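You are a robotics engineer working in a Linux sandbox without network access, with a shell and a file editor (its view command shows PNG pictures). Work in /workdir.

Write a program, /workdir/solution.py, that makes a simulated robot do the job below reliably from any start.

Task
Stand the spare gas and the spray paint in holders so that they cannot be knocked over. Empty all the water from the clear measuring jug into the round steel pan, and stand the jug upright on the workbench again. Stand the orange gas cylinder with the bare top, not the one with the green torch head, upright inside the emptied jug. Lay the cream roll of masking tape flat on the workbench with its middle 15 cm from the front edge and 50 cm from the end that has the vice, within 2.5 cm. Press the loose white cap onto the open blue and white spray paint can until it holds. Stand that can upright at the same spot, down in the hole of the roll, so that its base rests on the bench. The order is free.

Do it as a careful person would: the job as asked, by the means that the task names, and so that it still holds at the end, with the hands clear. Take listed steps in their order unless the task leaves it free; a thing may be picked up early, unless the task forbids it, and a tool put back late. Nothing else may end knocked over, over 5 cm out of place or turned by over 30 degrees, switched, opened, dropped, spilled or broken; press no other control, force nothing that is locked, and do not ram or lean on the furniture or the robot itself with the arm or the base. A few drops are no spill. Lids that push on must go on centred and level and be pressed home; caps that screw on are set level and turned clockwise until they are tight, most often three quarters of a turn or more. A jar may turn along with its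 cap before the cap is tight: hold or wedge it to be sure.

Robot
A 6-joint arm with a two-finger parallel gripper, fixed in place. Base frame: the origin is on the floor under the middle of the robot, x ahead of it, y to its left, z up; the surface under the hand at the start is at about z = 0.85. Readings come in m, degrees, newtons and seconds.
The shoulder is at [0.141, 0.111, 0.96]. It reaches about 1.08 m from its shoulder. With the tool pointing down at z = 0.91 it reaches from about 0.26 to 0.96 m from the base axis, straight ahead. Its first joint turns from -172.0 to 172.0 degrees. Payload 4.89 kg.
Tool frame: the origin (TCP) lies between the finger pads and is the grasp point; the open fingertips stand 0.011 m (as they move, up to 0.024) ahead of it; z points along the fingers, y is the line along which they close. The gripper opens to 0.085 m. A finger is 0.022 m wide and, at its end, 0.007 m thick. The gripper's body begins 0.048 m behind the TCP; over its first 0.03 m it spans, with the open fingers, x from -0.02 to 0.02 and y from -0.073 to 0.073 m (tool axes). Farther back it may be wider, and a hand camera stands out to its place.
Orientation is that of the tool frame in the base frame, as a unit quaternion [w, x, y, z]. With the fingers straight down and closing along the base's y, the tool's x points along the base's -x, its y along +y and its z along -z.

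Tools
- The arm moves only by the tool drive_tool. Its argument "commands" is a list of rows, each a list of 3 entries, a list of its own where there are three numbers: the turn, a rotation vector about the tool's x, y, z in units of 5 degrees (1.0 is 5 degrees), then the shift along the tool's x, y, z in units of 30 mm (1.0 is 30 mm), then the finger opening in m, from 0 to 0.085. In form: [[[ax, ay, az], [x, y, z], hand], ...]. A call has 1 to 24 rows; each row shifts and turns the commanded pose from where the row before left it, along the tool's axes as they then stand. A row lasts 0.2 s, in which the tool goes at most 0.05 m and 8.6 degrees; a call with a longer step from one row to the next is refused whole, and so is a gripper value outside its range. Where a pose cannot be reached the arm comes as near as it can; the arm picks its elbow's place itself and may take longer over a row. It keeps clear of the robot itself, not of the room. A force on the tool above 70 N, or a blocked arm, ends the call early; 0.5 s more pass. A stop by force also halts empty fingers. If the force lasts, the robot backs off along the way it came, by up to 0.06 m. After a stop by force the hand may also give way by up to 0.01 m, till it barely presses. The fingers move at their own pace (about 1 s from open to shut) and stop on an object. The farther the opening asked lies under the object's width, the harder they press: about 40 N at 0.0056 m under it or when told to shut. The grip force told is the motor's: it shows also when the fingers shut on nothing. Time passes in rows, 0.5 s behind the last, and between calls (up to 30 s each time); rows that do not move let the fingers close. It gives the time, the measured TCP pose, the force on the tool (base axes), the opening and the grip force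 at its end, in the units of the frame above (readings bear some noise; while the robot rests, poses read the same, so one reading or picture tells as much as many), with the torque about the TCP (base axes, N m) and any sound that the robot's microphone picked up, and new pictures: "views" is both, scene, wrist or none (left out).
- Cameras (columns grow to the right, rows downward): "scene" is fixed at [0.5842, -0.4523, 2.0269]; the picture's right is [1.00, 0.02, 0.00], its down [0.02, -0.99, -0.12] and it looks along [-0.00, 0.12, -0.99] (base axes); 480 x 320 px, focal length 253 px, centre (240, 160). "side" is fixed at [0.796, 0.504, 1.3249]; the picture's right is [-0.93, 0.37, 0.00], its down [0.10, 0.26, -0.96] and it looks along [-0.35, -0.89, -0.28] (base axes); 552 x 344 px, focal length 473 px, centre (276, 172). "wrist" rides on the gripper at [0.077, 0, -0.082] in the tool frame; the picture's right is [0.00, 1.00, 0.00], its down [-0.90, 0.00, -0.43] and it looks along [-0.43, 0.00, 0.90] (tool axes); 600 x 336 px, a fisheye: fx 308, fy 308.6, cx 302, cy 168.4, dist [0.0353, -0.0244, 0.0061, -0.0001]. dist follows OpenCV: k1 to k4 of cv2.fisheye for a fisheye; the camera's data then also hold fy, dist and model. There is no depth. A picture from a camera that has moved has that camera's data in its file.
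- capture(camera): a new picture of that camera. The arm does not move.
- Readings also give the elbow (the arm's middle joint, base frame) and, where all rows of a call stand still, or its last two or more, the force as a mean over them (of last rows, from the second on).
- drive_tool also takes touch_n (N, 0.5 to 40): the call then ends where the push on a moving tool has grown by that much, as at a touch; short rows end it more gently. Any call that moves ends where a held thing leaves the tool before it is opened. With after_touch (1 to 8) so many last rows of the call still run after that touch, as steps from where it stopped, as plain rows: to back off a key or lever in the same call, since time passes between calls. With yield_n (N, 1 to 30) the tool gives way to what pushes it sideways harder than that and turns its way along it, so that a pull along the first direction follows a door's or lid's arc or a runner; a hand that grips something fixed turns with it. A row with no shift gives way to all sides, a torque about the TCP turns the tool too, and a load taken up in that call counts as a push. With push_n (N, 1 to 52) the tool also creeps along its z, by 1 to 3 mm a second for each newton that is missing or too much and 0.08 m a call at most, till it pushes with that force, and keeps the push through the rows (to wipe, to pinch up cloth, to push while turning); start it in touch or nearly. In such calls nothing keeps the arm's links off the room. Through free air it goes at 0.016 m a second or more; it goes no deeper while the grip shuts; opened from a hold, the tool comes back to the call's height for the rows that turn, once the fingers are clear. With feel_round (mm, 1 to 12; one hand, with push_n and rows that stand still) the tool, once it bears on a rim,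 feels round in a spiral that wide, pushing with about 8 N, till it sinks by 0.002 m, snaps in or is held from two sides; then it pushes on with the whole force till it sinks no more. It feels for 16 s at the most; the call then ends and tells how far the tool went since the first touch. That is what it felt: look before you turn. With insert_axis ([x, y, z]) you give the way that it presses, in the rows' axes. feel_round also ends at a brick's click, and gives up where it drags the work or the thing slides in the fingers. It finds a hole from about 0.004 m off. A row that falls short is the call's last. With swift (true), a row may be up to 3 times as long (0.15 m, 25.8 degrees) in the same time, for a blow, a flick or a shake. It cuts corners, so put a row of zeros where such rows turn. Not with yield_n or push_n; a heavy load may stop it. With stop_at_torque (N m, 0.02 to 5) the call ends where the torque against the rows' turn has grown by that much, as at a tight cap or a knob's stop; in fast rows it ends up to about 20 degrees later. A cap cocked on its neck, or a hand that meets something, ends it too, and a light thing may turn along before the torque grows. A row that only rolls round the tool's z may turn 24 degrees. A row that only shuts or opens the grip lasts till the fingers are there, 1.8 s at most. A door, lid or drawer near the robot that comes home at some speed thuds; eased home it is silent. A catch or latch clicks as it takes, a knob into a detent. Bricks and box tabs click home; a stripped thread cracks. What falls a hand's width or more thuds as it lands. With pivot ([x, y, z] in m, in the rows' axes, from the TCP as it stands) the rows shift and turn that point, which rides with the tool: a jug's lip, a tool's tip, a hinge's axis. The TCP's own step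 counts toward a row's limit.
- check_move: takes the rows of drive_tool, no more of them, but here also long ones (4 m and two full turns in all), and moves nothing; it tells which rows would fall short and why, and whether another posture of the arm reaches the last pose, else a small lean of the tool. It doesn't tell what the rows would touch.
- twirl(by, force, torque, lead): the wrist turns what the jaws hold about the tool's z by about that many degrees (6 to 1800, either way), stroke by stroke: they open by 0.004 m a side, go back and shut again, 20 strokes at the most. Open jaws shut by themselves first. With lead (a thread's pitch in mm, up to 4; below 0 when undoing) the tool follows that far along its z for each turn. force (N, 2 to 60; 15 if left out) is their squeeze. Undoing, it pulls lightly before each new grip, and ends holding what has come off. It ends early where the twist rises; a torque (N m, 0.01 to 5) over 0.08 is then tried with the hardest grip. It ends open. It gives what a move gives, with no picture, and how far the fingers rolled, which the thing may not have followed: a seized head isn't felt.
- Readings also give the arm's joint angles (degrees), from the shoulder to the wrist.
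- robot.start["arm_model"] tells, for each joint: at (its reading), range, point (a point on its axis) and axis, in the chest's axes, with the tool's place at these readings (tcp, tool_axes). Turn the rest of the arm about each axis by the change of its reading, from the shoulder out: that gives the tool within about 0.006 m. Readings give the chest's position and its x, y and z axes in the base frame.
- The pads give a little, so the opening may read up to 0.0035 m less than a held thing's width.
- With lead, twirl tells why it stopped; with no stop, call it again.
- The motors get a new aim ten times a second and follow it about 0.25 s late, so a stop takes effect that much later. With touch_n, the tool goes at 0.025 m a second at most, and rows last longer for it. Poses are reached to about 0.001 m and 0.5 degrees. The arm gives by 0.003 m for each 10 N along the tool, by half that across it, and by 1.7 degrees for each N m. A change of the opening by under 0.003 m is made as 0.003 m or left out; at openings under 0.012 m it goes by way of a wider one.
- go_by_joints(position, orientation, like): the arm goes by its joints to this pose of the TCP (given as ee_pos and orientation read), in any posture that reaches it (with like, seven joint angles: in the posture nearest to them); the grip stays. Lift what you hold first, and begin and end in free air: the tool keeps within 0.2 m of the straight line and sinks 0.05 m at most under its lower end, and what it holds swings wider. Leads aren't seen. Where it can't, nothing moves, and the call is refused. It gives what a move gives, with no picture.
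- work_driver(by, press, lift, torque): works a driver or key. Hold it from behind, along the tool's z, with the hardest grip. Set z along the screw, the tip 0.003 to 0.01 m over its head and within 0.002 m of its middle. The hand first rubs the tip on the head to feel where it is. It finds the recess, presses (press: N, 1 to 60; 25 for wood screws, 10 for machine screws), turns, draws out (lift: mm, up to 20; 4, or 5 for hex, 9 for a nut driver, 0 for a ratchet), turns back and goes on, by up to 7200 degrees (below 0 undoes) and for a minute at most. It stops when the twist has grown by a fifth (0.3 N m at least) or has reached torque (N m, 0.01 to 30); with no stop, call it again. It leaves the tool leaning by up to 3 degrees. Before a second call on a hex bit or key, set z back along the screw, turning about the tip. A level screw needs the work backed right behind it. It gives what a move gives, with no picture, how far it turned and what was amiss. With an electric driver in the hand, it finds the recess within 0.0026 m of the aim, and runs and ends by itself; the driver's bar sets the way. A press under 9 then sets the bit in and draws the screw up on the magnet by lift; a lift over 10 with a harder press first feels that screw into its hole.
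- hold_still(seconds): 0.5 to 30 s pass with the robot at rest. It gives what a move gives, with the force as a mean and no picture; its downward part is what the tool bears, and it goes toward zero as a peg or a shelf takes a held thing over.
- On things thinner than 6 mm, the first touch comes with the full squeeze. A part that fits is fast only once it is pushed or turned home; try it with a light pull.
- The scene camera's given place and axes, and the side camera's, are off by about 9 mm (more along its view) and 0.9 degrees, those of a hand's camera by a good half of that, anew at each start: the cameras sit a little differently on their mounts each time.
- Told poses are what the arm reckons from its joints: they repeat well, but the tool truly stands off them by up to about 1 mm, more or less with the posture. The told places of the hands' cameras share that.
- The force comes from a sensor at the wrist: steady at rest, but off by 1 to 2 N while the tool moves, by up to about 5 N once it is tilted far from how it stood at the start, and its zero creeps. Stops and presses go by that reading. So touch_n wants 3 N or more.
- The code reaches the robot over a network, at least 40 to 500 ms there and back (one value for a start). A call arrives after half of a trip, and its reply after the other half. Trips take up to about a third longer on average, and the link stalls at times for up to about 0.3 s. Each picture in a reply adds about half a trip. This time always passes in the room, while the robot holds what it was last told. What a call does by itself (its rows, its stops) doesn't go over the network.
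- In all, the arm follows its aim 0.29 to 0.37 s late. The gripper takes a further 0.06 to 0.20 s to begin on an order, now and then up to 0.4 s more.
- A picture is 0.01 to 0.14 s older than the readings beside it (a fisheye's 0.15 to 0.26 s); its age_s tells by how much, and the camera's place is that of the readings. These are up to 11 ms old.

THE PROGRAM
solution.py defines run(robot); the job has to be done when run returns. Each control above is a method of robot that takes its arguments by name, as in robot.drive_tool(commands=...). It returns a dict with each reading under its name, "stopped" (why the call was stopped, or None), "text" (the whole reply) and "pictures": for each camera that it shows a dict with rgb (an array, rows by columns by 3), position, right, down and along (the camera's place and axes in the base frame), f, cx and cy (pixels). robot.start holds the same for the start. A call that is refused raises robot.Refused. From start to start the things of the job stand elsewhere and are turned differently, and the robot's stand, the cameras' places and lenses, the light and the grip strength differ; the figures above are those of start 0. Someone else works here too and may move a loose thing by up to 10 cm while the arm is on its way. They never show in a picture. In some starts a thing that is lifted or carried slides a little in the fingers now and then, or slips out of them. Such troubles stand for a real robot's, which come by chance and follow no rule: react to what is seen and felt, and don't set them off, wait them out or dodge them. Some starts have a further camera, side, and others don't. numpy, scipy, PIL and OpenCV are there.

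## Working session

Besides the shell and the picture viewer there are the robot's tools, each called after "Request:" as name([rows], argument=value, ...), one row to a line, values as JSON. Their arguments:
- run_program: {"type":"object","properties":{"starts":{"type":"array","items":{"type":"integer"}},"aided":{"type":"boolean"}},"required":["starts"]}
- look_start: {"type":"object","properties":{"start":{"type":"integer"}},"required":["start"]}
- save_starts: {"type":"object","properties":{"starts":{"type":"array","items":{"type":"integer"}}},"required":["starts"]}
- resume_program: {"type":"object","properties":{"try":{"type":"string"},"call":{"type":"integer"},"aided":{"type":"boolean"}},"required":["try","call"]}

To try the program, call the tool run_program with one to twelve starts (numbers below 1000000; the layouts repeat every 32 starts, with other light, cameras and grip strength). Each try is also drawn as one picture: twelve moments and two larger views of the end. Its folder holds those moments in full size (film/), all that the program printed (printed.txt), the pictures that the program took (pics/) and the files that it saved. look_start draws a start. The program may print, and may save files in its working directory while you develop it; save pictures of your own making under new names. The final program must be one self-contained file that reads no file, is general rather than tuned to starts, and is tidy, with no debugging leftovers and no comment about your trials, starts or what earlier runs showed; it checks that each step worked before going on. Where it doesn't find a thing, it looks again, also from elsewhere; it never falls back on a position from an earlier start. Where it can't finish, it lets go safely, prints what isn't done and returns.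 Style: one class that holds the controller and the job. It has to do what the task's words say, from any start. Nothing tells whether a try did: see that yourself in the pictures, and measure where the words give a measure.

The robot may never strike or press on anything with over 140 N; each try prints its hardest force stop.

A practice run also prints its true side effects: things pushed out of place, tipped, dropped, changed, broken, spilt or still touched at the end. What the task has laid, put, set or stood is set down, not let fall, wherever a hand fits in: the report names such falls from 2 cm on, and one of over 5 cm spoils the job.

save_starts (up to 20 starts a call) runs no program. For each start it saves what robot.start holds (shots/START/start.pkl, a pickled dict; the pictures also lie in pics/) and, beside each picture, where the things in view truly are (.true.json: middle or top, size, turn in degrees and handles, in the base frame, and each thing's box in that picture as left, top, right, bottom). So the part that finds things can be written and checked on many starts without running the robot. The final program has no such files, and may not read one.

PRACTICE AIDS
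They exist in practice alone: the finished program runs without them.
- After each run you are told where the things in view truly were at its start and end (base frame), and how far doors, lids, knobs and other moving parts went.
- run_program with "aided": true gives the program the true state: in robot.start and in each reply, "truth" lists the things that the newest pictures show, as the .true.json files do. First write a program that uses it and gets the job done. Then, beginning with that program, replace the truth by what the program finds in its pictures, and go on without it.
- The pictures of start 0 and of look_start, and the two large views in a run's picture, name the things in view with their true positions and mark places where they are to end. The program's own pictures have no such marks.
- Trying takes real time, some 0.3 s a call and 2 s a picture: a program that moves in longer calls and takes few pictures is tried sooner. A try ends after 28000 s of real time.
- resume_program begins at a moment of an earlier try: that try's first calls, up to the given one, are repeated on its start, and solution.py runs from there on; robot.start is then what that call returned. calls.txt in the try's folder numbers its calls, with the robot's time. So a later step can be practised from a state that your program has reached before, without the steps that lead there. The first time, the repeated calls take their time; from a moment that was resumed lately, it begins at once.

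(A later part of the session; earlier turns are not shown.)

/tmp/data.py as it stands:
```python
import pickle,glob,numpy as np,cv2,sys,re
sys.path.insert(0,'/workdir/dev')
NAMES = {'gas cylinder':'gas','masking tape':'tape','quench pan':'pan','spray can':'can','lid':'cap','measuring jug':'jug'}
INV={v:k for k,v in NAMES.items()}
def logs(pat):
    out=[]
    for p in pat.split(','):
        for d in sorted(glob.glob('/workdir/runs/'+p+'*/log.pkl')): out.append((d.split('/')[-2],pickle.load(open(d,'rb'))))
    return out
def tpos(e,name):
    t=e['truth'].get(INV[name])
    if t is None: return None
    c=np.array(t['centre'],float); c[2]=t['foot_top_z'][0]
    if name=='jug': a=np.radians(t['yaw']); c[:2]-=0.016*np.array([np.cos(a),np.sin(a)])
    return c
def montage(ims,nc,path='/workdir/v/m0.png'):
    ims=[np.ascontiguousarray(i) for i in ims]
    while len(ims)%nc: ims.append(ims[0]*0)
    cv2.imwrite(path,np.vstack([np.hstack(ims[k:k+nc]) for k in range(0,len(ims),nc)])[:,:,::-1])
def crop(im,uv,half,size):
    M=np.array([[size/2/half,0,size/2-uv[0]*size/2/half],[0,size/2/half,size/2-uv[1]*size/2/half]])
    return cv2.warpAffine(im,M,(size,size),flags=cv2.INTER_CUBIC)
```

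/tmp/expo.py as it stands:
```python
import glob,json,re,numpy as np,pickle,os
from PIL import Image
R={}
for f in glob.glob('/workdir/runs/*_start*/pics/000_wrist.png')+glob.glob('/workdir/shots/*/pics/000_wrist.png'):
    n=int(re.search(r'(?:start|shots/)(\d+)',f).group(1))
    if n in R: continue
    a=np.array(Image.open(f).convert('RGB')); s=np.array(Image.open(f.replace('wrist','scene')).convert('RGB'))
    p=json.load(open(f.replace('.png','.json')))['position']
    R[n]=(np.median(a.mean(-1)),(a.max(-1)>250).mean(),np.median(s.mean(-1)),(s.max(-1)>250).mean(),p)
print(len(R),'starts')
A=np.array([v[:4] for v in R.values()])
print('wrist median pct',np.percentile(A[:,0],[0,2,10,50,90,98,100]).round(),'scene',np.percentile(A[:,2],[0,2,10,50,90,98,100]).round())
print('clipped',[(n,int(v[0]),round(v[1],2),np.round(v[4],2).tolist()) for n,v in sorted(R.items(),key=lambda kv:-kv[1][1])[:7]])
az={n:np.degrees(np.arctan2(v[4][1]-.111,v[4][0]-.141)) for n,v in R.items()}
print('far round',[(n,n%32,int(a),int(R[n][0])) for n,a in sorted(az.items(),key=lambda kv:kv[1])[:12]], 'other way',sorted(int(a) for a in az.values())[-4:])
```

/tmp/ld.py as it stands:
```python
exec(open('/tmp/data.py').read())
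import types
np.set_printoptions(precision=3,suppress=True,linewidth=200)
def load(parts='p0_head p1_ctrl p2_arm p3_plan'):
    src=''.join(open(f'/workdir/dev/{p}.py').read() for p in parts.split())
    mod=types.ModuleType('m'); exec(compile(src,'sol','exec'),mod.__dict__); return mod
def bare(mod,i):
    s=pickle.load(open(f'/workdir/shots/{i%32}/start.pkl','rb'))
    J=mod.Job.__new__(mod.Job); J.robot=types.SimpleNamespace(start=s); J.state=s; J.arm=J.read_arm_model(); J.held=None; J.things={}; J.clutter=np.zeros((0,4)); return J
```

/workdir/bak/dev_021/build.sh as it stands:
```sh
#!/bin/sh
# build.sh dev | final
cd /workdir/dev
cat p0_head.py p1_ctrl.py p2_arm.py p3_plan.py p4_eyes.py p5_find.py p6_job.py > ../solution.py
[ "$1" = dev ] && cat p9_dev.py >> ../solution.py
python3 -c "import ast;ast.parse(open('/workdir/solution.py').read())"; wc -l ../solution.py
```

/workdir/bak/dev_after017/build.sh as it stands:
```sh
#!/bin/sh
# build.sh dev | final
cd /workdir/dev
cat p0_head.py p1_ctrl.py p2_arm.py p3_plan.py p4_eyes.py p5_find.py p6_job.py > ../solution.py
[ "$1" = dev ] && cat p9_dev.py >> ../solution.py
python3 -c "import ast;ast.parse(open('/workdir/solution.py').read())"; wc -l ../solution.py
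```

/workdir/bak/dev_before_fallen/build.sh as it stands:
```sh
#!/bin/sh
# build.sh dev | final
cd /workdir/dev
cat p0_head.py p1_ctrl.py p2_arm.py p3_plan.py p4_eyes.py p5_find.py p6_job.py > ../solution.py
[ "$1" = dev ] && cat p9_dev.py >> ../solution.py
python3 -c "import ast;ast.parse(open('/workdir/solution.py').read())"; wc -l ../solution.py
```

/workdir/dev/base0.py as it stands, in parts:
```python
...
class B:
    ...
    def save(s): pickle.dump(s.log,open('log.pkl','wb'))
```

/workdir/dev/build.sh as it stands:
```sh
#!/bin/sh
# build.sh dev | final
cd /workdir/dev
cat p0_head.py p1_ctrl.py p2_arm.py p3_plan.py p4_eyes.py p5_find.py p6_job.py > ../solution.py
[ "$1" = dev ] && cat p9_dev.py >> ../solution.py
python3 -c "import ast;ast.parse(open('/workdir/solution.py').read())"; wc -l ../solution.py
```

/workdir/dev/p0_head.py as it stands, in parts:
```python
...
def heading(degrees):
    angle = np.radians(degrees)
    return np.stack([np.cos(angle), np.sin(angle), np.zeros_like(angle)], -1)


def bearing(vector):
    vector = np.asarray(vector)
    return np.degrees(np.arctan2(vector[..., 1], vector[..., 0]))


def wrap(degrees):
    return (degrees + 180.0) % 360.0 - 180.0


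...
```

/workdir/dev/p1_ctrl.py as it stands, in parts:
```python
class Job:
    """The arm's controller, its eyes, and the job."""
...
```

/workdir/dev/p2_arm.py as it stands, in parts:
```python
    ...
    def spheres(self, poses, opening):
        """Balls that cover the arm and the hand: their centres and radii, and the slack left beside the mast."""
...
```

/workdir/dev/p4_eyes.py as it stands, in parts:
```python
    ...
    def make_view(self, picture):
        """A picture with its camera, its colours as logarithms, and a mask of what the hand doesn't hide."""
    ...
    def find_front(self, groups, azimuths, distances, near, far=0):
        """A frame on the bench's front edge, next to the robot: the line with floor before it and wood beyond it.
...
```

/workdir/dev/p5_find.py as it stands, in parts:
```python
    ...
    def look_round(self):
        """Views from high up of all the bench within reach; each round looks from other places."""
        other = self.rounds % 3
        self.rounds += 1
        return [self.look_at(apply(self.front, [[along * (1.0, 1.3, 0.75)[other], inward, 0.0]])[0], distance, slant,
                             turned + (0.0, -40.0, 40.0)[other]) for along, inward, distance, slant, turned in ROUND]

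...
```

Request:
run_program(starts=[332,333,407,425,428,420,413,415,427], aided=true)

```text
start 332: the program ran to its end; ended at 467 s after 158 calls; force stops 0; side effects: none; picture: runs/030_start332/film.png
truly, at the start (base frame, m): measuring jug middle [0.62, -0.23, 0.922], turned 84.0 degrees; quench pan middle [0.534, -0.705, 0.9], turned -131.0 degrees; workbench top top [0.813, -0.318, 0.85], turned -135.0 degrees; gas cylinder middle [0.77, -0.044, 0.988], turned 5.0 degrees; masking tape middle [0.272, -0.788, 0.862], turned 155.0 degrees; spray can middle [0.431, -0.312, 0.939], turned 33.0 degrees; vice jaw middle [0.028, -0.551, 0.92], slid to 0.0 (shut 0.0, open 0.08); vice screw bar middle [-0.025, -0.498, 0.896], turned to 0.0 degrees (shut 0.0, open 200.0); lid middle [0.212, -0.453, 0.876], turned -135.0 degrees
truly, at the end (base frame, m): measuring jug middle [0.625, -0.233, 0.922], turned 61.0 degrees; quench pan middle [0.534, -0.705, 0.9], turned -131.0 degrees; workbench top top [0.813, -0.318, 0.85], turned -135.0 degrees; gas cylinder middle [0.62, -0.25, 0.992], turned -8.0 degrees; masking tape middle [0.354, -0.425, 0.862], turned -160.0 degrees; spray can middle [0.354, -0.423, 0.939], turned 33.0 degrees; lid middle [0.354, -0.423, 1.023], turned -119.0 degrees; brazed steel bracket middle [0.831, -0.377, 0.94], turned -135.0 degrees; welding magnet middle [0.851, -0.373, 0.925], turned -135.0 degrees; fire brick middle [0.82, -0.378, 0.882], turned -156.0 degrees
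truly, parts that move: vice jaw slides from 0 (shut) to 80 (open) mm: 0 at the start, 0 to 0 on the way, 0 at the end; vice screw bar turns from 0 (shut) to 200 (open) degrees: 0 at the start, 0 to 0 on the way, 0 at the end

start 333: the program ran to its end; ended at 452 s after 173 calls; force stops 0; side effects: none; picture: runs/030_start333/film.png
truly, at the start (base frame, m): measuring jug middle [0.577, -0.235, 0.922], turned 180.0 degrees; quench pan middle [0.738, -0.72, 0.9], turned 154.0 degrees; workbench top top [0.884, -0.389, 0.85], turned -135.0 degrees; gas cylinder middle [0.734, -0.11, 0.988], turned 96.0 degrees; masking tape middle [0.434, -0.835, 0.862], turned 50.0 degrees; spray can middle [0.469, -0.364, 0.939], turned 103.0 degrees; lid middle [0.283, -0.523, 0.876], turned -135.0 degrees
truly, at the end (base frame, m): measuring jug middle [0.613, -0.263, 0.922], turned 59.0 degrees; quench pan middle [0.738, -0.72, 0.9], turned 154.0 degrees; workbench top top [0.884, -0.389, 0.85], turned -135.0 degrees; gas cylinder middle [0.608, -0.277, 0.992], turned 96.0 degrees; masking tape middle [0.424, -0.496, 0.862], turned 169.0 degrees; spray can middle [0.422, -0.495, 0.939], turned 73.0 degrees; lid middle [0.422, -0.495, 1.023], turned -119.0 degrees
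truly, parts that move: vice jaw slides from 0 (shut) to 80 (open) mm: 0 at the start, 0 to 0 on the way, 0 at the end; vice screw bar turns from 0 (shut) to 200 (open) degrees: 0 at the start, 0 to 0 on the way, 0 at the end

start 407: the program ran to its end; ended at 532 s after 174 calls; force stops 0; side effects: none; picture: runs/030_start407/film.png
truly, at the start (base frame, m): measuring jug middle [0.579, -0.344, 0.922], turned 156.0 degrees; quench pan middle [0.715, -0.805, 0.9], turned 31.0 degrees; workbench top top [0.849, -0.424, 0.85], turned -135.0 degrees; gas cylinder middle [0.793, -0.16, 0.988], turned 129.0 degrees; masking tape middle [0.412, -0.771, 0.862], turned -137.0 degrees; spray can middle [0.464, -0.437, 0.939], turned 174.0 degrees; vice jaw middle [0.063, -0.657, 0.92], slid to 0.0 (shut 0.0, open 0.08); vice screw bar middle [0.011, -0.604, 0.896], turned to 0.0 degrees (shut 0.0, open 200.0); lid middle [0.248, -0.559, 0.876], turned -135.0 degrees
truly, at the end (base frame, m): measuring jug middle [0.619, -0.338, 0.922], turned 62.0 degrees; quench pan middle [0.715, -0.805, 0.9], turned 31.0 degrees; workbench top top [0.849, -0.424, 0.85], turned -135.0 degrees; gas cylinder middle [0.612, -0.356, 0.992], turned 114.0 degrees; masking tape middle [0.39, -0.531, 0.862], turned -92.0 degrees; spray can middle [0.39, -0.53, 0.939], turned 144.0 degrees; lid middle [0.39, -0.53, 1.023], turned -119.0 degrees; brazed steel bracket middle [0.866, -0.483, 0.94], turned -135.0 degrees
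truly, parts that move: vice jaw slides from 0 (shut) to 80 (open) mm: 0 at the start, 0 to 0 on the way, 0 at the end; vice screw bar turns from 0 (shut) to 200 (open) degrees: 0 at the start, 0 to 0 on the way, 0 at the end

start 425: the program ran to its end; ended at 413 s after 163 calls; force stops 0; side effects: none; picture: runs/030_start425/film.png
truly, at the start (base frame, m): measuring jug middle [0.58, -0.219, 0.922], turned -115.0 degrees; quench pan middle [0.68, -0.73, 0.9], turned 87.0 degrees; workbench top top [0.884, -0.389, 0.85], turned -135.0 degrees; gas cylinder middle [0.833, -0.247, 0.988], turned 68.0 degrees; masking tape middle [0.32, -0.801, 0.862], turned -56.0 degrees; spray can middle [0.651, -0.46, 0.939], turned 140.0 degrees; vice jaw middle [0.099, -0.622, 0.92], slid to 0.0 (shut 0.0, open 0.08); vice screw bar middle [0.046, -0.569, 0.896], turned to 0.0 degrees (shut 0.0, open 200.0); lid middle [0.283, -0.523, 0.876], turned -135.0 degrees
truly, at the end (base frame, m): measuring jug middle [0.625, -0.265, 0.922], turned -124.0 degrees; quench pan middle [0.68, -0.73, 0.9], turned 87.0 degrees; workbench top top [0.884, -0.389, 0.85], turned -135.0 degrees; gas cylinder middle [0.632, -0.253, 0.992], turned 68.0 degrees; masking tape middle [0.432, -0.492, 0.862], turned -42.0 degrees; spray can middle [0.431, -0.491, 0.939], turned 125.0 degrees; lid middle [0.431, -0.491, 1.023], turned -122.0 degrees
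truly, parts that move: vice jaw slides from 0 (shut) to 80 (open) mm: 0 at the start, 0 to 0 on the way, 0 at the end; vice screw bar turns from 0 (shut) to 200 (open) degrees: 0 at the start, 0 to 0 on the way, 0 at the end

start 428: the program ran to its end; ended at 449 s after 161 calls; force stops 0; side effects: none; picture: runs/030_start428/film.png
truly, at the start (base frame, m): measuring jug middle [0.62, -0.23, 0.922], turned 84.0 degrees; quench pan middle [0.534, -0.705, 0.9], turned -131.0 degrees; workbench top top [0.813, -0.318, 0.85], turned -135.0 degrees; gas cylinder middle [0.77, -0.044, 0.988], turned 5.0 degrees; masking tape middle [0.272, -0.788, 0.862], turned 155.0 degrees; spray can middle [0.431, -0.312, 0.939], turned 33.0 degrees; vice jaw middle [0.028, -0.551, 0.92], slid to 0.0 (shut 0.0, open 0.08); vice screw bar middle [-0.025, -0.498, 0.896], turned to 0.0 degrees (shut 0.0, open 200.0); lid middle [0.212, -0.453, 0.876], turned -135.0 degrees
truly, at the end (base frame, m): measuring jug middle [0.625, -0.234, 0.922], turned 59.0 degrees; quench pan middle [0.534, -0.705, 0.9], turned -131.0 degrees; workbench top top [0.813, -0.318, 0.85], turned -135.0 degrees; gas cylinder middle [0.617, -0.247, 0.992], turned -4.0 degrees; masking tape middle [0.354, -0.424, 0.862], turned -160.0 degrees; spray can middle [0.353, -0.423, 0.939], turned 33.0 degrees; lid middle [0.353, -0.423, 1.023], turned -119.0 degrees; brazed steel bracket middle [0.831, -0.377, 0.94], turned -135.0 degrees; welding magnet middle [0.851, -0.373, 0.925], turned -135.0 degrees; fire brick middle [0.82, -0.378, 0.882], turned -156.0 degrees
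truly, parts that move: vice jaw slides from 0 (shut) to 80 (open) mm: 0 at the start, 0 to 0 on the way, 0 at the end; vice screw bar turns from 0 (shut) to 200 (open) degrees: 0 at the start, 0 to 0 on the way, 0 at the end

start 420: the program ran to its end; ended at 487 s after 177 calls; force stops 0; side effects: none; picture: runs/030_start420/film.png
truly, at the start (base frame, m): measuring jug middle [0.602, -0.244, 0.922], turned -164.0 degrees; quench pan middle [0.652, -0.684, 0.9], turned -73.0 degrees; workbench top top [0.849, -0.353, 0.85], turned -135.0 degrees; gas cylinder middle [0.79, -0.061, 0.988], turned 54.0 degrees; masking tape middle [0.305, -0.694, 0.862], turned -64.0 degrees; spray can middle [0.448, -0.325, 0.939], turned -120.0 degrees; vice jaw middle [0.063, -0.587, 0.92], slid to 0.0 (shut 0.0, open 0.08); vice screw bar middle [0.011, -0.534, 0.896], turned to 0.0 degrees (shut 0.0, open 200.0); lid middle [0.248, -0.488, 0.876], turned -135.0 degrees
truly, at the end (base frame, m): measuring jug middle [0.64, -0.205, 0.922], turned -144.0 degrees; quench pan middle [0.652, -0.684, 0.9], turned -73.0 degrees; workbench top top [0.849, -0.353, 0.85], turned -135.0 degrees; gas cylinder middle [0.655, -0.198, 0.992], turned 36.0 degrees; masking tape middle [0.39, -0.459, 0.862], turned -110.0 degrees; spray can middle [0.39, -0.458, 0.939], turned -120.0 degrees; lid middle [0.39, -0.458, 1.023], turned -120.0 degrees
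truly, parts that move: vice jaw slides from 0 (shut) to 80 (open) mm: 0 at the start, 0 to 0 on the way, 0 at the end; vice screw bar turns from 0 (shut) to 200 (open) degrees: 0 at the start, 0 to 0 on the way, 0 at the end

start 413: the program ran to its end; ended at 431 s after 158 calls; force stops 0; side effects: none; picture: runs/030_start413/film.png
truly, at the start (base frame, m): measuring jug middle [0.644, -0.312, 0.922], turned 61.0 degrees; quench pan middle [0.648, -0.745, 0.9], turned 62.0 degrees; workbench top top [0.884, -0.389, 0.85], turned -135.0 degrees; gas cylinder middle [0.858, -0.12, 0.988], turned 27.0 degrees; masking tape middle [0.364, -0.838, 0.862], turned 51.0 degrees; spray can middle [0.46, -0.346, 0.939], turned -135.0 degrees; vice jaw middle [0.099, -0.622, 0.92], slid to 0.0 (shut 0.0, open 0.08); vice screw bar middle [0.046, -0.569, 0.896], turned to 0.0 degrees (shut 0.0, open 200.0); lid middle [0.283, -0.523, 0.876], turned -135.0 degrees
truly, at the end (base frame, m): measuring jug middle [0.653, -0.306, 0.922], turned 59.0 degrees; quench pan middle [0.648, -0.745, 0.9], turned 62.0 degrees; workbench top top [0.884, -0.389, 0.85], turned -135.0 degrees; gas cylinder middle [0.648, -0.323, 0.992], turned 27.0 degrees; masking tape middle [0.424, -0.496, 0.862], turned 140.0 degrees; spray can middle [0.425, -0.496, 0.939], turned -135.0 degrees; lid middle [0.425, -0.496, 1.023], turned -120.0 degrees; brazed steel bracket middle [0.902, -0.448, 0.94], turned -135.0 degrees; welding magnet middle [0.922, -0.444, 0.925], turned -135.0 degrees
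truly, parts that move: vice jaw slides from 0 (shut) to 80 (open) mm: 0 at the start, 0 to 0 on the way, 0 at the end; vice screw bar turns from 0 (shut) to 200 (open) degrees: 0 at the start, 0 to 0 on the way, 0 at the end

start 415: the program ran to its end; ended at 486 s after 172 calls; force stops 0; side effects: none; picture: runs/030_start415/film.png
truly, at the start (base frame, m): measuring jug middle [0.764, -0.13, 0.922], turned 39.0 degrees; quench pan middle [0.655, -0.673, 0.9], turned -138.0 degrees; workbench top top [0.849, -0.283, 0.85], turned -135.0 degrees; gas cylinder middle [0.484, -0.129, 0.988], turned -112.0 degrees; masking tape middle [0.337, -0.74, 0.862], turned -38.0 degrees; spray can middle [0.561, -0.424, 0.939], turned -128.0 degrees; vice jaw middle [0.063, -0.516, 0.92], slid to 0.0 (shut 0.0, open 0.08); lid middle [0.247, -0.417, 0.876], turned -135.0 degrees; vice screw bar middle [0.01, -0.463, 0.896], turned to 0.0 degrees (shut 0.0, open 200.0)
truly, at the end (base frame, m): measuring jug middle [0.742, -0.029, 0.922], turned 59.0 degrees; quench pan middle [0.655, -0.673, 0.9], turned -138.0 degrees; workbench top top [0.849, -0.283, 0.85], turned -135.0 degrees; gas cylinder middle [0.734, -0.044, 0.992], turned -129.0 degrees; masking tape middle [0.391, -0.388, 0.862], turned -23.0 degrees; spray can middle [0.394, -0.387, 0.939], turned -128.0 degrees
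truly, parts that move: vice jaw slides from 0 (shut) to 80 (open) mm: 0 at the start, 0 to 0 on the way, 0 at the end; vice screw bar turns from 0 (shut) to 200 (open) degrees: 0 at the start, 0 to 0 on the way, 0 at the end

start 427: the program ran to its end; ended at 473 s after 169 calls; force stops 0; side effects: none; picture: runs/030_start427/film.png
truly, at the start (base frame, m): measuring jug middle [0.653, -0.21, 0.922], turned -116.0 degrees; quench pan middle [0.563, -0.721, 0.9], turned -147.0 degrees; workbench top top [0.849, -0.353, 0.85], turned -135.0 degrees; gas cylinder middle [0.697, -0.009, 0.988], turned 24.0 degrees; masking tape middle [0.271, -0.684, 0.862], turned 148.0 degrees; spray can middle [0.49, -0.363, 0.939], turned 128.0 degrees
truly, at the end (base frame, m): measuring jug middle [0.642, -0.208, 0.922], turned -139.0 degrees; quench pan middle [0.563, -0.721, 0.9], turned -147.0 degrees; workbench top top [0.849, -0.353, 0.85], turned -135.0 degrees; gas cylinder middle [0.656, -0.202, 0.992], turned 8.0 degrees; masking tape middle [0.393, -0.457, 0.862], turned -120.0 degrees; spray can middle [0.392, -0.456, 0.939], turned 129.0 degrees; lid middle [0.392, -0.456, 1.023], turned -119.0 degrees
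truly, parts that move: vice jaw slides from 0 (shut) to 80 (open) mm: 0 at the start, 0 to 0 on the way, 0 at the end; vice screw bar turns from 0 (shut) to 200 (open) degrees: 0 at the start, 0 to 0 on the way, 0 at the end
```

```bash
cd /workdir; for s in 332 333 407 425 428 420 413 415 427; do echo "== $s: $(tail -2 runs/030_start$s/out.txt | tr '\n' ' ')"; grep -E "SLIP|Trouble|NOT FOUND|out of reach|FALLEN" runs/030_start$s/out.txt | cut -c1-150; done; python3 - <<'E'
import re,glob
for s in (415,420,425):
    t=open(f'/workdir/runs/030_start{s}/out.txt').read(); d={}
    for n,e,c in re.findall(r' (\w+) \[[^\]]*\] e([\d.]+) c([-\d.]+)',t): d.setdefault(n,[]).append((float(e),float(c)))
    print(s,{n:(min(v)[0],min(c for _,c in v)) for n,v in d.items()})
E
```

```text
== 332: The job is done. spot [ 0.3541 -0.423 ] posts 13 cpu 72 
== 333: The job is done. spot [ 0.4244 -0.4956] posts 16 cpu 68 
== 407: The job is done. spot [ 0.3899 -0.5292] posts 15 cpu 117 
== 425: The job is done. spot [ 0.4306 -0.4928] posts 20 cpu 57 
== 428: The job is done. spot [ 0.3544 -0.4227] posts 17 cpu 91 
== 420: The job is done. spot [ 0.39   -0.4588] posts 9 cpu 84 
      SLIP gas 228.3 [ 0.763 -0.094  1.002] ['follow', 'travel', 'carry', 'stand_gas', 'attempt', 'run']
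Trouble: the gas slipped out of the fingers
== 413: The job is done. spot [ 0.4246 -0.4959] posts 12 cpu 61 
== 415: The job is done. spot [ 0.3901 -0.3882] posts 15 cpu 77 
== 427: The job is done. spot [ 0.3909 -0.4582] posts 18 cpu 92 
415 {'pan': (0.96, 0.68), 'gas': (0.87, 0.48), 'tape': (0.91, 0.28), 'cap': (1.11, 0.63), 'jug': (0.44, 0.51), 'can': (0.67, 0.48)}
420 {'pan': (0.9, 0.79), 'gas': (0.9, 0.56), 'tape': (0.93, 0.23), 'cap': (1.1, 0.64), 'jug': (0.39, 0.48), 'can': (0.7, 0.6)}
425 {'pan': (0.97, 0.74), 'gas': (0.84, 0.54), 'tape': (0.85, 0.2), 'cap': (1.13, 0.71), 'jug': (0.45, 0.51), 'can': (0.68, 0.58)}
```

Request:
save_starts(starts=[440,441,442,443,444,445,446,447,448,449,450,451,452,453,454,455,456,457,458,459])

```text
shots/440: start.pkl, pics/000_scene.true.json, pics/000_wrist.true.json, pics/000_side.true.json
shots/441: start.pkl, pics/000_scene.true.json, pics/000_wrist.true.json, pics/000_side.true.json
shots/442: start.pkl, pics/000_scene.true.json, pics/000_wrist.true.json, pics/000_side.true.json
shots/443: start.pkl, pics/000_scene.true.json, pics/000_wrist.true.json, pics/000_side.true.json
shots/444: start.pkl, pics/000_scene.true.json, pics/000_wrist.true.json, pics/000_side.true.json
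shots/445: start.pkl, pics/000_scene.true.json, pics/000_wrist.true.json, pics/000_side.true.json
shots/446: start.pkl, pics/000_scene.true.json, pics/000_wrist.true.json, pics/000_side.true.json
shots/447: start.pkl, pics/000_scene.true.json, pics/000_wrist.true.json, pics/000_side.true.json
shots/448: start.pkl, pics/000_scene.true.json, pics/000_wrist.true.json, pics/000_side.true.json
shots/449: start.pkl, pics/000_scene.true.json, pics/000_wrist.true.json, pics/000_side.true.json
shots/450: start.pkl, pics/000_scene.true.json, pics/000_wrist.true.json, pics/000_side.true.json
shots/451: start.pkl, pics/000_scene.true.json, pics/000_wrist.true.json, pics/000_side.true.json
shots/452: start.pkl, pics/000_scene.true.json, pics/000_wrist.true.json, pics/000_side.true.json
shots/453: start.pkl, pics/000_scene.true.json, pics/000_wrist.true.json, pics/000_side.true.json
shots/454: start.pkl, pics/000_scene.true.json, pics/000_wrist.true.json, pics/000_side.true.json
shots/455: start.pkl, pics/000_scene.true.json, pics/000_wrist.true.json, pics/000_side.true.json
shots/456: start.pkl, pics/000_scene.true.json, pics/000_wrist.true.json, pics/000_side.true.json
shots/457: start.pkl, pics/000_scene.true.json, pics/000_wrist.true.json, pics/000_side.true.json
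shots/458: start.pkl, pics/000_scene.true.json, pics/000_wrist.true.json, pics/000_side.true.json
shots/459: start.pkl, pics/000_scene.true.json, pics/000_wrist.true.json, pics/000_side.true.json
```

Request:
save_starts(starts=[460,461,462,463,464,465,466,467,468,469,470,471,472,473,474,475,476,477,478,479])

```text
shots/460: start.pkl, pics/000_scene.true.json, pics/000_wrist.true.json, pics/000_side.true.json
shots/461: start.pkl, pics/000_scene.true.json, pics/000_wrist.true.json, pics/000_side.true.json
shots/462: start.pkl, pics/000_scene.true.json, pics/000_wrist.true.json, pics/000_side.true.json
shots/463: start.pkl, pics/000_scene.true.json, pics/000_wrist.true.json, pics/000_side.true.json
shots/464: start.pkl, pics/000_scene.true.json, pics/000_wrist.true.json, pics/000_side.true.json
shots/465: start.pkl, pics/000_scene.true.json, pics/000_wrist.true.json, pics/000_side.true.json
shots/466: start.pkl, pics/000_scene.true.json, pics/000_wrist.true.json, pics/000_side.true.json
shots/467: start.pkl, pics/000_scene.true.json, pics/000_wrist.true.json, pics/000_side.true.json
shots/468: start.pkl, pics/000_scene.true.json, pics/000_wrist.true.json, pics/000_side.true.json
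shots/469: start.pkl, pics/000_scene.true.json, pics/000_wrist.true.json, pics/000_side.true.json
shots/470: start.pkl, pics/000_scene.true.json, pics/000_wrist.true.json, pics/000_side.true.json
shots/471: start.pkl, pics/000_scene.true.json, pics/000_wrist.true.json, pics/000_side.true.json
shots/472: start.pkl, pics/000_scene.true.json, pics/000_wrist.true.json, pics/000_side.true.json
shots/473: start.pkl, pics/000_scene.true.json, pics/000_wrist.true.json, pics/000_side.true.json
shots/474: start.pkl, pics/000_scene.true.json, pics/000_wrist.true.json, pics/000_side.true.json
shots/475: start.pkl, pics/000_scene.true.json, pics/000_wrist.true.json, pics/000_side.true.json
shots/476: start.pkl, pics/000_scene.true.json, pics/000_wrist.true.json, pics/000_side.true.json
shots/477: start.pkl, pics/000_scene.true.json, pics/000_wrist.true.json, pics/000_side.true.json
shots/478: start.pkl, pics/000_scene.true.json, pics/000_wrist.true.json, pics/000_side.true.json
shots/479: start.pkl, pics/000_scene.true.json, pics/000_wrist.true.json, pics/000_side.true.json
```

Request:
save_starts(starts=[480,481,482,483,484,485,486,487,488,489,490,491,492,493,494,495,496,497,498,499])

```text
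shots/480: start.pkl, pics/000_scene.true.json, pics/000_wrist.true.json, pics/000_side.true.json
shots/481: start.pkl, pics/000_scene.true.json, pics/000_wrist.true.json, pics/000_side.true.json
shots/482: start.pkl, pics/000_scene.true.json, pics/000_wrist.true.json, pics/000_side.true.json
shots/483: start.pkl, pics/000_scene.true.json, pics/000_wrist.true.json, pics/000_side.true.json
shots/484: start.pkl, pics/000_scene.true.json, pics/000_wrist.true.json, pics/000_side.true.json
shots/485: start.pkl, pics/000_scene.true.json, pics/000_wrist.true.json, pics/000_side.true.json
shots/486: start.pkl, pics/000_scene.true.json, pics/000_wrist.true.json, pics/000_side.true.json
shots/487: start.pkl, pics/000_scene.true.json, pics/000_wrist.true.json, pics/000_side.true.json
shots/488: start.pkl, pics/000_scene.true.json, pics/000_wrist.true.json, pics/000_side.true.json
shots/489: start.pkl, pics/000_scene.true.json, pics/000_wrist.true.json, pics/000_side.true.json
shots/490: start.pkl, pics/000_scene.true.json, pics/000_wrist.true.json, pics/000_side.true.json
shots/491: start.pkl, pics/000_scene.true.json, pics/000_wrist.true.json, pics/000_side.true.json
shots/492: start.pkl, pics/000_scene.true.json, pics/000_wrist.true.json, pics/000_side.true.json
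shots/493: start.pkl, pics/000_scene.true.json, pics/000_wrist.true.json, pics/000_side.true.json
shots/494: start.pkl, pics/000_scene.true.json, pics/000_wrist.true.json, pics/000_side.true.json
shots/495: start.pkl, pics/000_scene.true.json, pics/000_wrist.true.json, pics/000_side.true.json
shots/496: start.pkl, pics/000_scene.true.json, pics/000_wrist.true.json, pics/000_side.true.json
shots/497: start.pkl, pics/000_scene.true.json, pics/000_wrist.true.json, pics/000_side.true.json
shots/498: start.pkl, pics/000_scene.true.json, pics/000_wrist.true.json, pics/000_side.true.json
shots/499: start.pkl, pics/000_scene.true.json, pics/000_wrist.true.json, pics/000_side.true.json
```

Request:
save_starts(starts=[500,501,502,503,504,505,506,507,508,509,510,511,512,513,514,515,516,517,518,519])

```text
shots/500: start.pkl, pics/000_scene.true.json, pics/000_wrist.true.json, pics/000_side.true.json
shots/501: start.pkl, pics/000_scene.true.json, pics/000_wrist.true.json, pics/000_side.true.json
shots/502: start.pkl, pics/000_scene.true.json, pics/000_wrist.true.json, pics/000_side.true.json
shots/503: start.pkl, pics/000_scene.true.json, pics/000_wrist.true.json, pics/000_side.true.json
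shots/504: start.pkl, pics/000_scene.true.json, pics/000_wrist.true.json, pics/000_side.true.json
shots/505: start.pkl, pics/000_scene.true.json, pics/000_wrist.true.json, pics/000_side.true.json
shots/506: start.pkl, pics/000_scene.true.json, pics/000_wrist.true.json, pics/000_side.true.json
shots/507: start.pkl, pics/000_scene.true.json, pics/000_wrist.true.json, pics/000_side.true.json
shots/508: start.pkl, pics/000_scene.true.json, pics/000_wrist.true.json, pics/000_side.true.json
shots/509: start.pkl, pics/000_scene.true.json, pics/000_wrist.true.json, pics/000_side.true.json
shots/510: start.pkl, pics/000_scene.true.json, pics/000_wrist.true.json, pics/000_side.true.json
shots/511: start.pkl, pics/000_scene.true.json, pics/000_wrist.true.json, pics/000_side.true.json
shots/512: start.pkl, pics/000_scene.true.json, pics/000_wrist.true.json, pics/000_side.true.json
shots/513: start.pkl, pics/000_scene.true.json, pics/000_wrist.true.json, pics/000_side.true.json
shots/514: start.pkl, pics/000_scene.true.json, pics/000_wrist.true.json, pics/000_side.true.json
shots/515: start.pkl, pics/000_scene.true.json, pics/000_wrist.true.json, pics/000_side.true.json
shots/516: start.pkl, pics/000_scene.true.json, pics/000_wrist.true.json, pics/000_side.true.json
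shots/517: start.pkl, pics/000_scene.true.json, pics/000_wrist.true.json, pics/000_side.true.json
shots/518: start.pkl, pics/000_scene.true.json, pics/000_wrist.true.json, pics/000_side.true.json
shots/519: start.pkl, pics/000_scene.true.json, pics/000_wrist.true.json, pics/000_side.true.json
```

Request:
save_starts(starts=[520,521,522,523,524,525,526,527,528,529,530,531,532,533,534,535,536,537,538,539])

```text
shots/520: start.pkl, pics/000_scene.true.json, pics/000_wrist.true.json, pics/000_side.true.json
shots/521: start.pkl, pics/000_scene.true.json, pics/000_wrist.true.json, pics/000_side.true.json
shots/522: start.pkl, pics/000_scene.true.json, pics/000_wrist.true.json, pics/000_side.true.json
shots/523: start.pkl, pics/000_scene.true.json, pics/000_wrist.true.json, pics/000_side.true.json
shots/524: start.pkl, pics/000_scene.true.json, pics/000_wrist.true.json, pics/000_side.true.json
shots/525: start.pkl, pics/000_scene.true.json, pics/000_wrist.true.json, pics/000_side.true.json
shots/526: start.pkl, pics/000_scene.true.json, pics/000_wrist.true.json, pics/000_side.true.json
shots/527: start.pkl, pics/000_scene.true.json, pics/000_wrist.true.json, pics/000_side.true.json
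shots/528: start.pkl, pics/000_scene.true.json, pics/000_wrist.true.json, pics/000_side.true.json
shots/529: start.pkl, pics/000_scene.true.json, pics/000_wrist.true.json, pics/000_side.true.json
shots/530: start.pkl, pics/000_scene.true.json, pics/000_wrist.true.json, pics/000_side.true.json
shots/531: start.pkl, pics/000_scene.true.json, pics/000_wrist.true.json, pics/000_side.true.json
shots/532: start.pkl, pics/000_scene.true.json, pics/000_wrist.true.json, pics/000_side.true.json
shots/533: start.pkl, pics/000_scene.true.json, pics/000_wrist.true.json, pics/000_side.true.json
shots/534: start.pkl, pics/000_scene.true.json, pics/000_wrist.true.json, pics/000_side.true.json
shots/535: start.pkl, pics/000_scene.true.json, pics/000_wrist.true.json, pics/000_side.true.json
shots/536: start.pkl, pics/000_scene.true.json, pics/000_wrist.true.json, pics/000_side.true.json
shots/537: start.pkl, pics/000_scene.true.json, pics/000_wrist.true.json, pics/000_side.true.json
shots/538: start.pkl, pics/000_scene.true.json, pics/000_wrist.true.json, pics/000_side.true.json
shots/539: start.pkl, pics/000_scene.true.json, pics/000_wrist.true.json, pics/000_side.true.json
```

```bash
cd /workdir && python3 /tmp/expo.py | cut -c1-420; cat > /tmp/t2.py <<'E'
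exec(open('/tmp/ld.py').read())
import json
m=load('p0_head p1_ctrl p2_arm p3_plan p4_eyes p5_find p6_job')
B={}
for f in glob.glob('/workdir/shots/*/pics/000_*.true.json'):
    t=json.load(open(f)); t=t if isinstance(t,list) else t.get('things',t)
    for e in t:
        if e['name']=='workbench top': B[int(f.split('/')[3])%32]=e
R=[]
for f in sorted(glob.glob('/workdir/shots/*/start.pkl')):
    n=int(f.split('/')[3]); s=pickle.load(open(f,'rb')); J=m.Job(types.SimpleNamespace(start=s))
    sc=[J.make_view(s['pictures']['scene'])]; wr=[J.make_view(s['pictures']['wrist'])]
    J.front=J.find_front([sc,wr],np.arange(-105.0,106.0,3.0),np.arange(0.12,0.6,0.01),15,45)
    b=B[n%32]; v=m.heading(b['yaw']+90.); d=(np.array(b['top'])-J.arm.base)@v-.4
    s0=J.spheres(J.aimed,.085)[2]; lo=[]
    def follow(path,*a,**k): lo.append(path[:,2,3].min()); J.aimed=path[-1]
    J.follow=follow; J.look=lambda *a:None
    try:
        for _ in range(3): J.look_round()
    except RuntimeError as e: print(n,e,len(lo),s0)
    R.append((n,m.wrap(m.bearing(J.front[:3,1])-b['yaw']-90),(J.front[:3,3]-J.arm.base)@J.front[:3,1]-d,s0,min(lo or [9]),s['ee_pos'][2]))
R=np.array(R); print(len(R))
for k,name,sg in ((1,'angle',-1),(2,'dist',-1),(3,'slack0',1),(4,'lowest',1),(5,'z0',1)):
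    o=np.argsort(-abs(R[:,k]) if sg<0 else R[:,k])[:5]; print(name,[(int(R[i,0]),round(float(R[i,k]),3)) for i in o])
E
python3 /tmp/t2.py
```

```text
262 starts
wrist median pct [ 73. 100. 107. 127. 148. 163. 248.] scene [ 80.  94.  99. 113. 126. 133. 157.]
clipped [(334, 248, np.float64(0.6), [0.01, -0.47, 1.28]), (500, 219, np.float64(0.48), [0.12, -0.43, 1.39]), (415, 168, np.float64(0.09), [0.1, -0.44, 1.34]), (441, 158, np.float64(0.07), [0.14, -0.32, 1.35]), (539, 164, np.float64(0.06), [0.14, -0.42, 1.37]), (526, 159, np.float64(0.05), [0.23, -0.36, 1.32]), (338, 157, np.float64(0.05), [0.24, -0.22, 1.39])]
far round [(532, 20, -106, 109), (332, 12, -105, 115), (215, 23, -103, 89), (445, 29, -102, 92), (334, 14, -102, 248), (407, 23, -102, 101), (425, 9, -102, 104), (428, 12, -102, 102), (75, 11, -101, 120), (420, 4, -100, 73), (328, 8, -100, 135), (12, 12, -100, 117)] other way [45, 85, 90, 94]
175
angle [(25, 12.0), (450, 12.0), (537, 12.0), (433, 9.0), (430, 9.0)]
dist [(509, -0.088), (450, -0.078), (444, -0.068), (515, -0.068), (476, -0.068)]
slack0 [(532, -7.003), (427, -4.034), (475, -3.631), (452, -3.33), (332, -1.672)]
lowest [(334, 1.2), (4, 1.201), (420, 1.201), (332, 1.201), (520, 1.201)]
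z0 [(449, 1.2), (334, 1.2), (407, 1.201), (4, 1.201), (463, 1.201)]
```

```bash
cd /workdir && python3 - <<'E'
from PIL import Image
W=Image.new('RGB',(1280,358))
for i,n in enumerate((334,500,415,441,539,526,420,532)):
    W.paste(Image.open(f'shots/{n}/pics/000_wrist.png').convert('RGB').resize((320,179)),(320*(i%4),179*(i//4)))
W.save('v/m0.png')
E
```

```text
(no output)
```

View /workdir/v/m0.png

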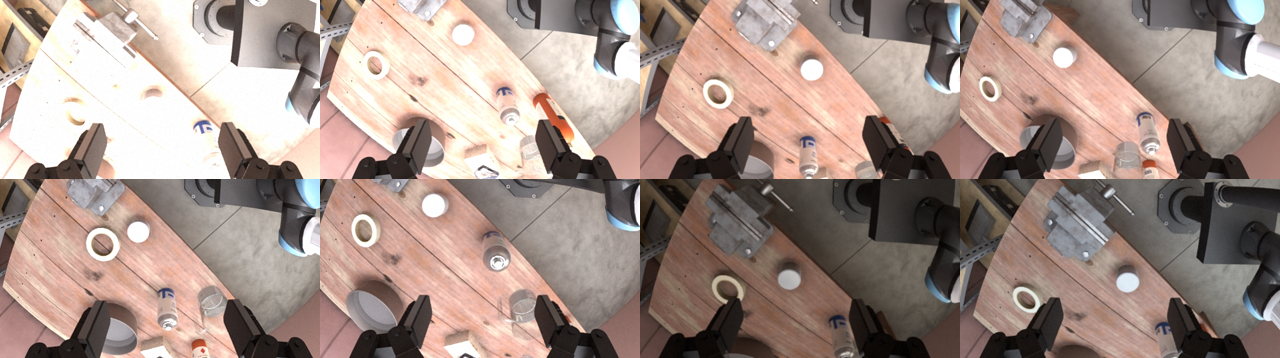

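```bash
cd /workdir; dev/build.sh dev
```

```text
1486 ../solution.py
```

Request:
run_program(starts=[500,532,475,509,450,441], aided=true)

```text
start 500: the program ran to its end; ended at 628 s after 281 calls; force stops 0; side effects: none; picture: runs/036_start500/film.png
truly, at the start (base frame, m): measuring jug middle [0.674, -0.205, 0.922], turned 8.0 degrees; quench pan middle [0.614, -0.699, 0.9], turned -94.0 degrees; workbench top top [0.778, -0.354, 0.85], turned -135.0 degrees; gas cylinder middle [0.433, -0.194, 0.988], turned 144.0 degrees; masking tape middle [0.269, -0.84, 0.862], turned 158.0 degrees; spray can middle [0.404, -0.345, 0.939], turned -136.0 degrees; lid middle [0.177, -0.488, 0.876], turned -135.0 degrees
truly, at the end (base frame, m): measuring jug middle [0.674, -0.205, 0.922], turned 8.0 degrees; quench pan middle [0.614, -0.699, 0.9], turned -94.0 degrees; workbench top top [0.778, -0.354, 0.85], turned -135.0 degrees; gas cylinder middle [0.433, -0.194, 0.988], turned 144.0 degrees; masking tape middle [0.269, -0.84, 0.862], turned 158.0 degrees; spray can middle [0.404, -0.345, 0.939], turned -136.0 degrees; lid middle [0.177, -0.488, 0.876], turned -135.0 degrees; vice jaw middle [-0.007, -0.587, 0.92], slid to 0.0 (shut 0.0, open 0.08)
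truly, parts that move: vice jaw slides from 0 (shut) to 80 (open) mm: 0 at the start, 0 to 0 on the way, 0 at the end; vice screw bar turns from 0 (shut) to 200 (open) degrees: 0 at the start, 0 to 0 on the way, 0 at the end

start 532: the program ran to its end; ended at 458 s after 173 calls; force stops 0; side effects: none; picture: runs/036_start532/film.png
truly, at the start (base frame, m): measuring jug middle [0.674, -0.205, 0.922], turned 8.0 degrees; quench pan middle [0.614, -0.699, 0.9], turned -94.0 degrees; workbench top top [0.778, -0.353, 0.85], turned -135.0 degrees; gas cylinder middle [0.433, -0.194, 0.988], turned 144.0 degrees; masking tape middle [0.269, -0.84, 0.862], turned 158.0 degrees; spray can middle [0.405, -0.345, 0.939], turned -136.0 degrees; vice jaw middle [-0.007, -0.587, 0.92], slid to 0.0 (shut 0.0, open 0.08); vice screw bar middle [-0.06, -0.534, 0.896], turned to 0.0 degrees (shut 0.0, open 200.0); lid middle [0.177, -0.488, 0.876], turned -135.0 degrees
truly, at the end (base frame, m): measuring jug middle [0.701, -0.166, 0.922], turned 42.0 degrees; quench pan middle [0.614, -0.699, 0.9], turned -94.0 degrees; workbench top top [0.778, -0.353, 0.85], turned -135.0 degrees; gas cylinder middle [0.687, -0.176, 0.992], turned 119.0 degrees; masking tape middle [0.318, -0.459, 0.862], turned -133.0 degrees; spray can middle [0.318, -0.46, 0.939], turned -154.0 degrees; brazed steel bracket middle [0.795, -0.413, 0.94], turned -135.0 degrees; welding magnet middle [0.816, -0.409, 0.925], turned -135.0 degrees
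truly, parts that move: vice jaw slides from 0 (shut) to 80 (open) mm: 0 at the start, 0 to 0 on the way, 0 at the end; vice screw bar turns from 0 (shut) to 200 (open) degrees: 0 at the start, 0 to 0 on the way, 0 at the end

start 475: the program ran to its end; ended at 464 s after 170 calls; force stops 0; side effects: none; picture: runs/036_start475/film.png
truly, at the start (base frame, m): measuring jug middle [0.518, -0.238, 0.922], turned -37.0 degrees; quench pan middle [0.643, -0.626, 0.9], turned 149.0 degrees; workbench top top [0.849, -0.353, 0.85], turned -135.0 degrees; gas cylinder middle [0.798, -0.232, 0.988], turned -69.0 degrees; masking tape middle [0.292, -0.61, 0.862], turned -145.0 degrees; spray can middle [0.498, -0.4, 0.939], turned -134.0 degrees
truly, at the end (base frame, m): measuring jug middle [0.558, -0.253, 0.922], turned 40.0 degrees; quench pan middle [0.643, -0.626, 0.9], turned 149.0 degrees; workbench top top [0.849, -0.353, 0.85], turned -135.0 degrees; gas cylinder middle [0.543, -0.265, 0.992], turned -69.0 degrees; masking tape middle [0.389, -0.458, 0.862], turned -55.0 degrees; spray can middle [0.388, -0.458, 0.939], turned -134.0 degrees; lid middle [0.388, -0.458, 1.023], turned -119.0 degrees
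truly, parts that move: vice jaw slides from 0 (shut) to 80 (open) mm: 0 at the start, 0 to 0 on the way, 0 at the end; vice screw bar turns from 0 (shut) to 200 (open) degrees: 0 at the start, 0 to 0 on the way, 0 at the end

start 509: the program ran to its end; ended at 397 s after 157 calls; force stops 0; side effects: none; picture: runs/036_start509/film.png
truly, at the start (base frame, m): measuring jug middle [0.644, -0.313, 0.922], turned 61.0 degrees; quench pan middle [0.648, -0.745, 0.9], turned 62.0 degrees; workbench top top [0.884, -0.389, 0.85], turned -135.0 degrees; gas cylinder middle [0.858, -0.12, 0.988], turned 27.0 degrees; masking tape middle [0.364, -0.838, 0.862], turned 51.0 degrees; spray can middle [0.46, -0.346, 0.939], turned -135.0 degrees
truly, at the end (base frame, m): measuring jug middle [0.651, -0.305, 0.922], turned 59.0 degrees; quench pan middle [0.648, -0.745, 0.9], turned 62.0 degrees; workbench top top [0.884, -0.389, 0.85], turned -135.0 degrees; gas cylinder middle [0.642, -0.323, 0.992], turned 27.0 degrees; masking tape middle [0.424, -0.495, 0.862], turned 142.0 degrees; spray can middle [0.425, -0.494, 0.939], turned -135.0 degrees; lid middle [0.425, -0.494, 1.023], turned -119.0 degrees; brazed steel bracket middle [0.901, -0.448, 0.94], turned -135.0 degrees
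truly, parts that move: vice jaw slides from 0 (shut) to 80 (open) mm: 0 at the start, 0 to 0 on the way, 0 at the end; vice screw bar turns from 0 (shut) to 200 (open) degrees: 0 at the start, 0 to 0 on the way, 0 at the end

start 450: the program ran to its end; ended at 453 s after 173 calls; force stops 0; side effects: none; picture: runs/036_start450/film.png
truly, at the start (base frame, m): measuring jug middle [0.736, -0.347, 0.922], turned -132.0 degrees; quench pan middle [0.668, -0.797, 0.9], turned 1.0 degrees; workbench top top [0.849, -0.424, 0.85], turned -135.0 degrees; gas cylinder middle [0.657, -0.179, 0.988], turned 148.0 degrees; masking tape middle [0.34, -0.869, 0.862], turned -44.0 degrees; spray can middle [0.414, -0.363, 0.939], turned -1.0 degrees
truly, at the end (base frame, m): measuring jug middle [0.657, -0.339, 0.922], turned -158.0 degrees; quench pan middle [0.668, -0.797, 0.9], turned 1.0 degrees; workbench top top [0.849, -0.424, 0.85], turned -135.0 degrees; gas cylinder middle [0.672, -0.336, 0.992], turned 132.0 degrees; masking tape middle [0.39, -0.531, 0.862], turned 77.0 degrees; spray can middle [0.389, -0.53, 0.939], turned -2.0 degrees; lid middle [0.389, -0.53, 1.023], turned -119.0 degrees; brazed steel bracket middle [0.866, -0.483, 0.94], turned -135.0 degrees; welding magnet middle [0.886, -0.479, 0.925], turned -135.0 degrees
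truly, parts that move: vice jaw slides from 0 (shut) to 80 (open) mm: 0 at the start, 0 to 0 on the way, 0 at the end; vice screw bar turns from 0 (shut) to 200 (open) degrees: 0 at the start, 0 to 0 on the way, 0 at the end

start 441: the program ran to its end; ended at 459 s after 172 calls; force stops 0; side effects: none; picture: runs/036_start441/film.png
truly, at the start (base frame, m): measuring jug middle [0.665, -0.298, 0.922], turned -56.0 degrees; quench pan middle [0.581, -0.598, 0.9], turned 59.0 degrees; workbench top top [0.849, -0.353, 0.85], turned -135.0 degrees; gas cylinder middle [0.761, -0.184, 0.988], turned -145.0 degrees; masking tape middle [0.361, -0.86, 0.862], turned -117.0 degrees; spray can middle [0.496, -0.223, 0.939], turned 149.0 degrees; lid middle [0.248, -0.488, 0.876], turned -135.0 degrees
truly, at the end (base frame, m): measuring jug middle [0.668, -0.317, 0.922], turned -100.0 degrees; quench pan middle [0.581, -0.598, 0.9], turned 59.0 degrees; workbench top top [0.849, -0.353, 0.85], turned -135.0 degrees; gas cylinder middle [0.674, -0.302, 0.992], turned -69.0 degrees; masking tape middle [0.389, -0.46, 0.862], turned -88.0 degrees; spray can middle [0.39, -0.459, 0.939], turned 135.0 degrees; lid middle [0.39, -0.459, 1.023], turned -119.0 degrees; brazed steel bracket middle [0.866, -0.412, 0.94], turned -135.0 degrees; welding magnet middle [0.886, -0.408, 0.925], turned -135.0 degrees
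truly, parts that move: vice jaw slides from 0 (shut) to 80 (open) mm: 0 at the start, 0 to 0 on the way, 0 at the end; vice screw bar turns from 0 (shut) to 200 (open) degrees: 0 at the start, 0 to 0 on the way, 0 at the end
```

```bash
cd /workdir && R=$(ls -d runs/*_start500 | tail -1 | cut -d/ -f2 | cut -c1-3); echo $R; for s in 500 532 475 509 450 441; do echo "== $s: $(tail -2 runs/${R}_start$s/out.txt | tr '\n' ' ')"; grep -E "SLIP|Trouble|NOT FOUND|out of reach|FALLEN" runs/${R}_start$s/out.txt | cut -c1-130 | head -8; done; head -12 runs/${R}_start500/out.txt | cut -c1-130
```

```text
036
== 500: Not done: empty the jug into the pan and stand it upright; stand the gas cylinder in the jug; lay the roll of tape in its place; stand the can in the roll; press the cap onto the can. spot [ 0.325  -0.4745] posts 10 cpu 124 
   [7] 22.5 look_round/survey pan NOT FOUND
   [7] 22.5 look_round/survey tape NOT FOUND
   [7] 22.5 look_round/survey cap NOT FOUND
   [7] 22.5 look_round/survey jug NOT FOUND
   [7] 22.5 look_round/survey can NOT FOUND
Trouble: can't make out the bench's end by the vice
   [15] 67.8 look_round/survey pan NOT FOUND
   [15] 67.8 look_round/survey tape NOT FOUND
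== 532: The job is done. spot [ 0.3195 -0.4575] posts 17 cpu 67 
== 475: The job is done. spot [ 0.3897 -0.4598] posts 18 cpu 74 
== 509: The job is done. spot [ 0.425  -0.4936] posts 16 cpu 74 
== 450: The job is done. spot [ 0.3902 -0.5305] posts 15 cpu 63 
== 441: The job is done. spot [ 0.3896 -0.4585] posts 24 cpu 61 
   [7] 22.5 look_round/survey pan NOT FOUND
   [7] 22.5 look_round/survey gas [0.4331, -0.1948, 0.85] e0.86 c0.46 err 0.8
   [7] 22.5 look_round/survey tape NOT FOUND
   [7] 22.5 look_round/survey cap NOT FOUND
   [7] 22.5 look_round/survey jug NOT FOUND
   [7] 22.5 look_round/survey can NOT FOUND
Trouble: can't make out the bench's end by the vice
   [15] 67.8 look_round/survey pan NOT FOUND
   [15] 67.8 look_round/survey gas [0.4337, -0.1951, 0.85] e0.91 c0.45 err 1.3
   [15] 67.8 look_round/survey tape NOT FOUND
   [15] 67.8 look_round/survey cap NOT FOUND
   [15] 67.8 look_round/survey jug NOT FOUND
```

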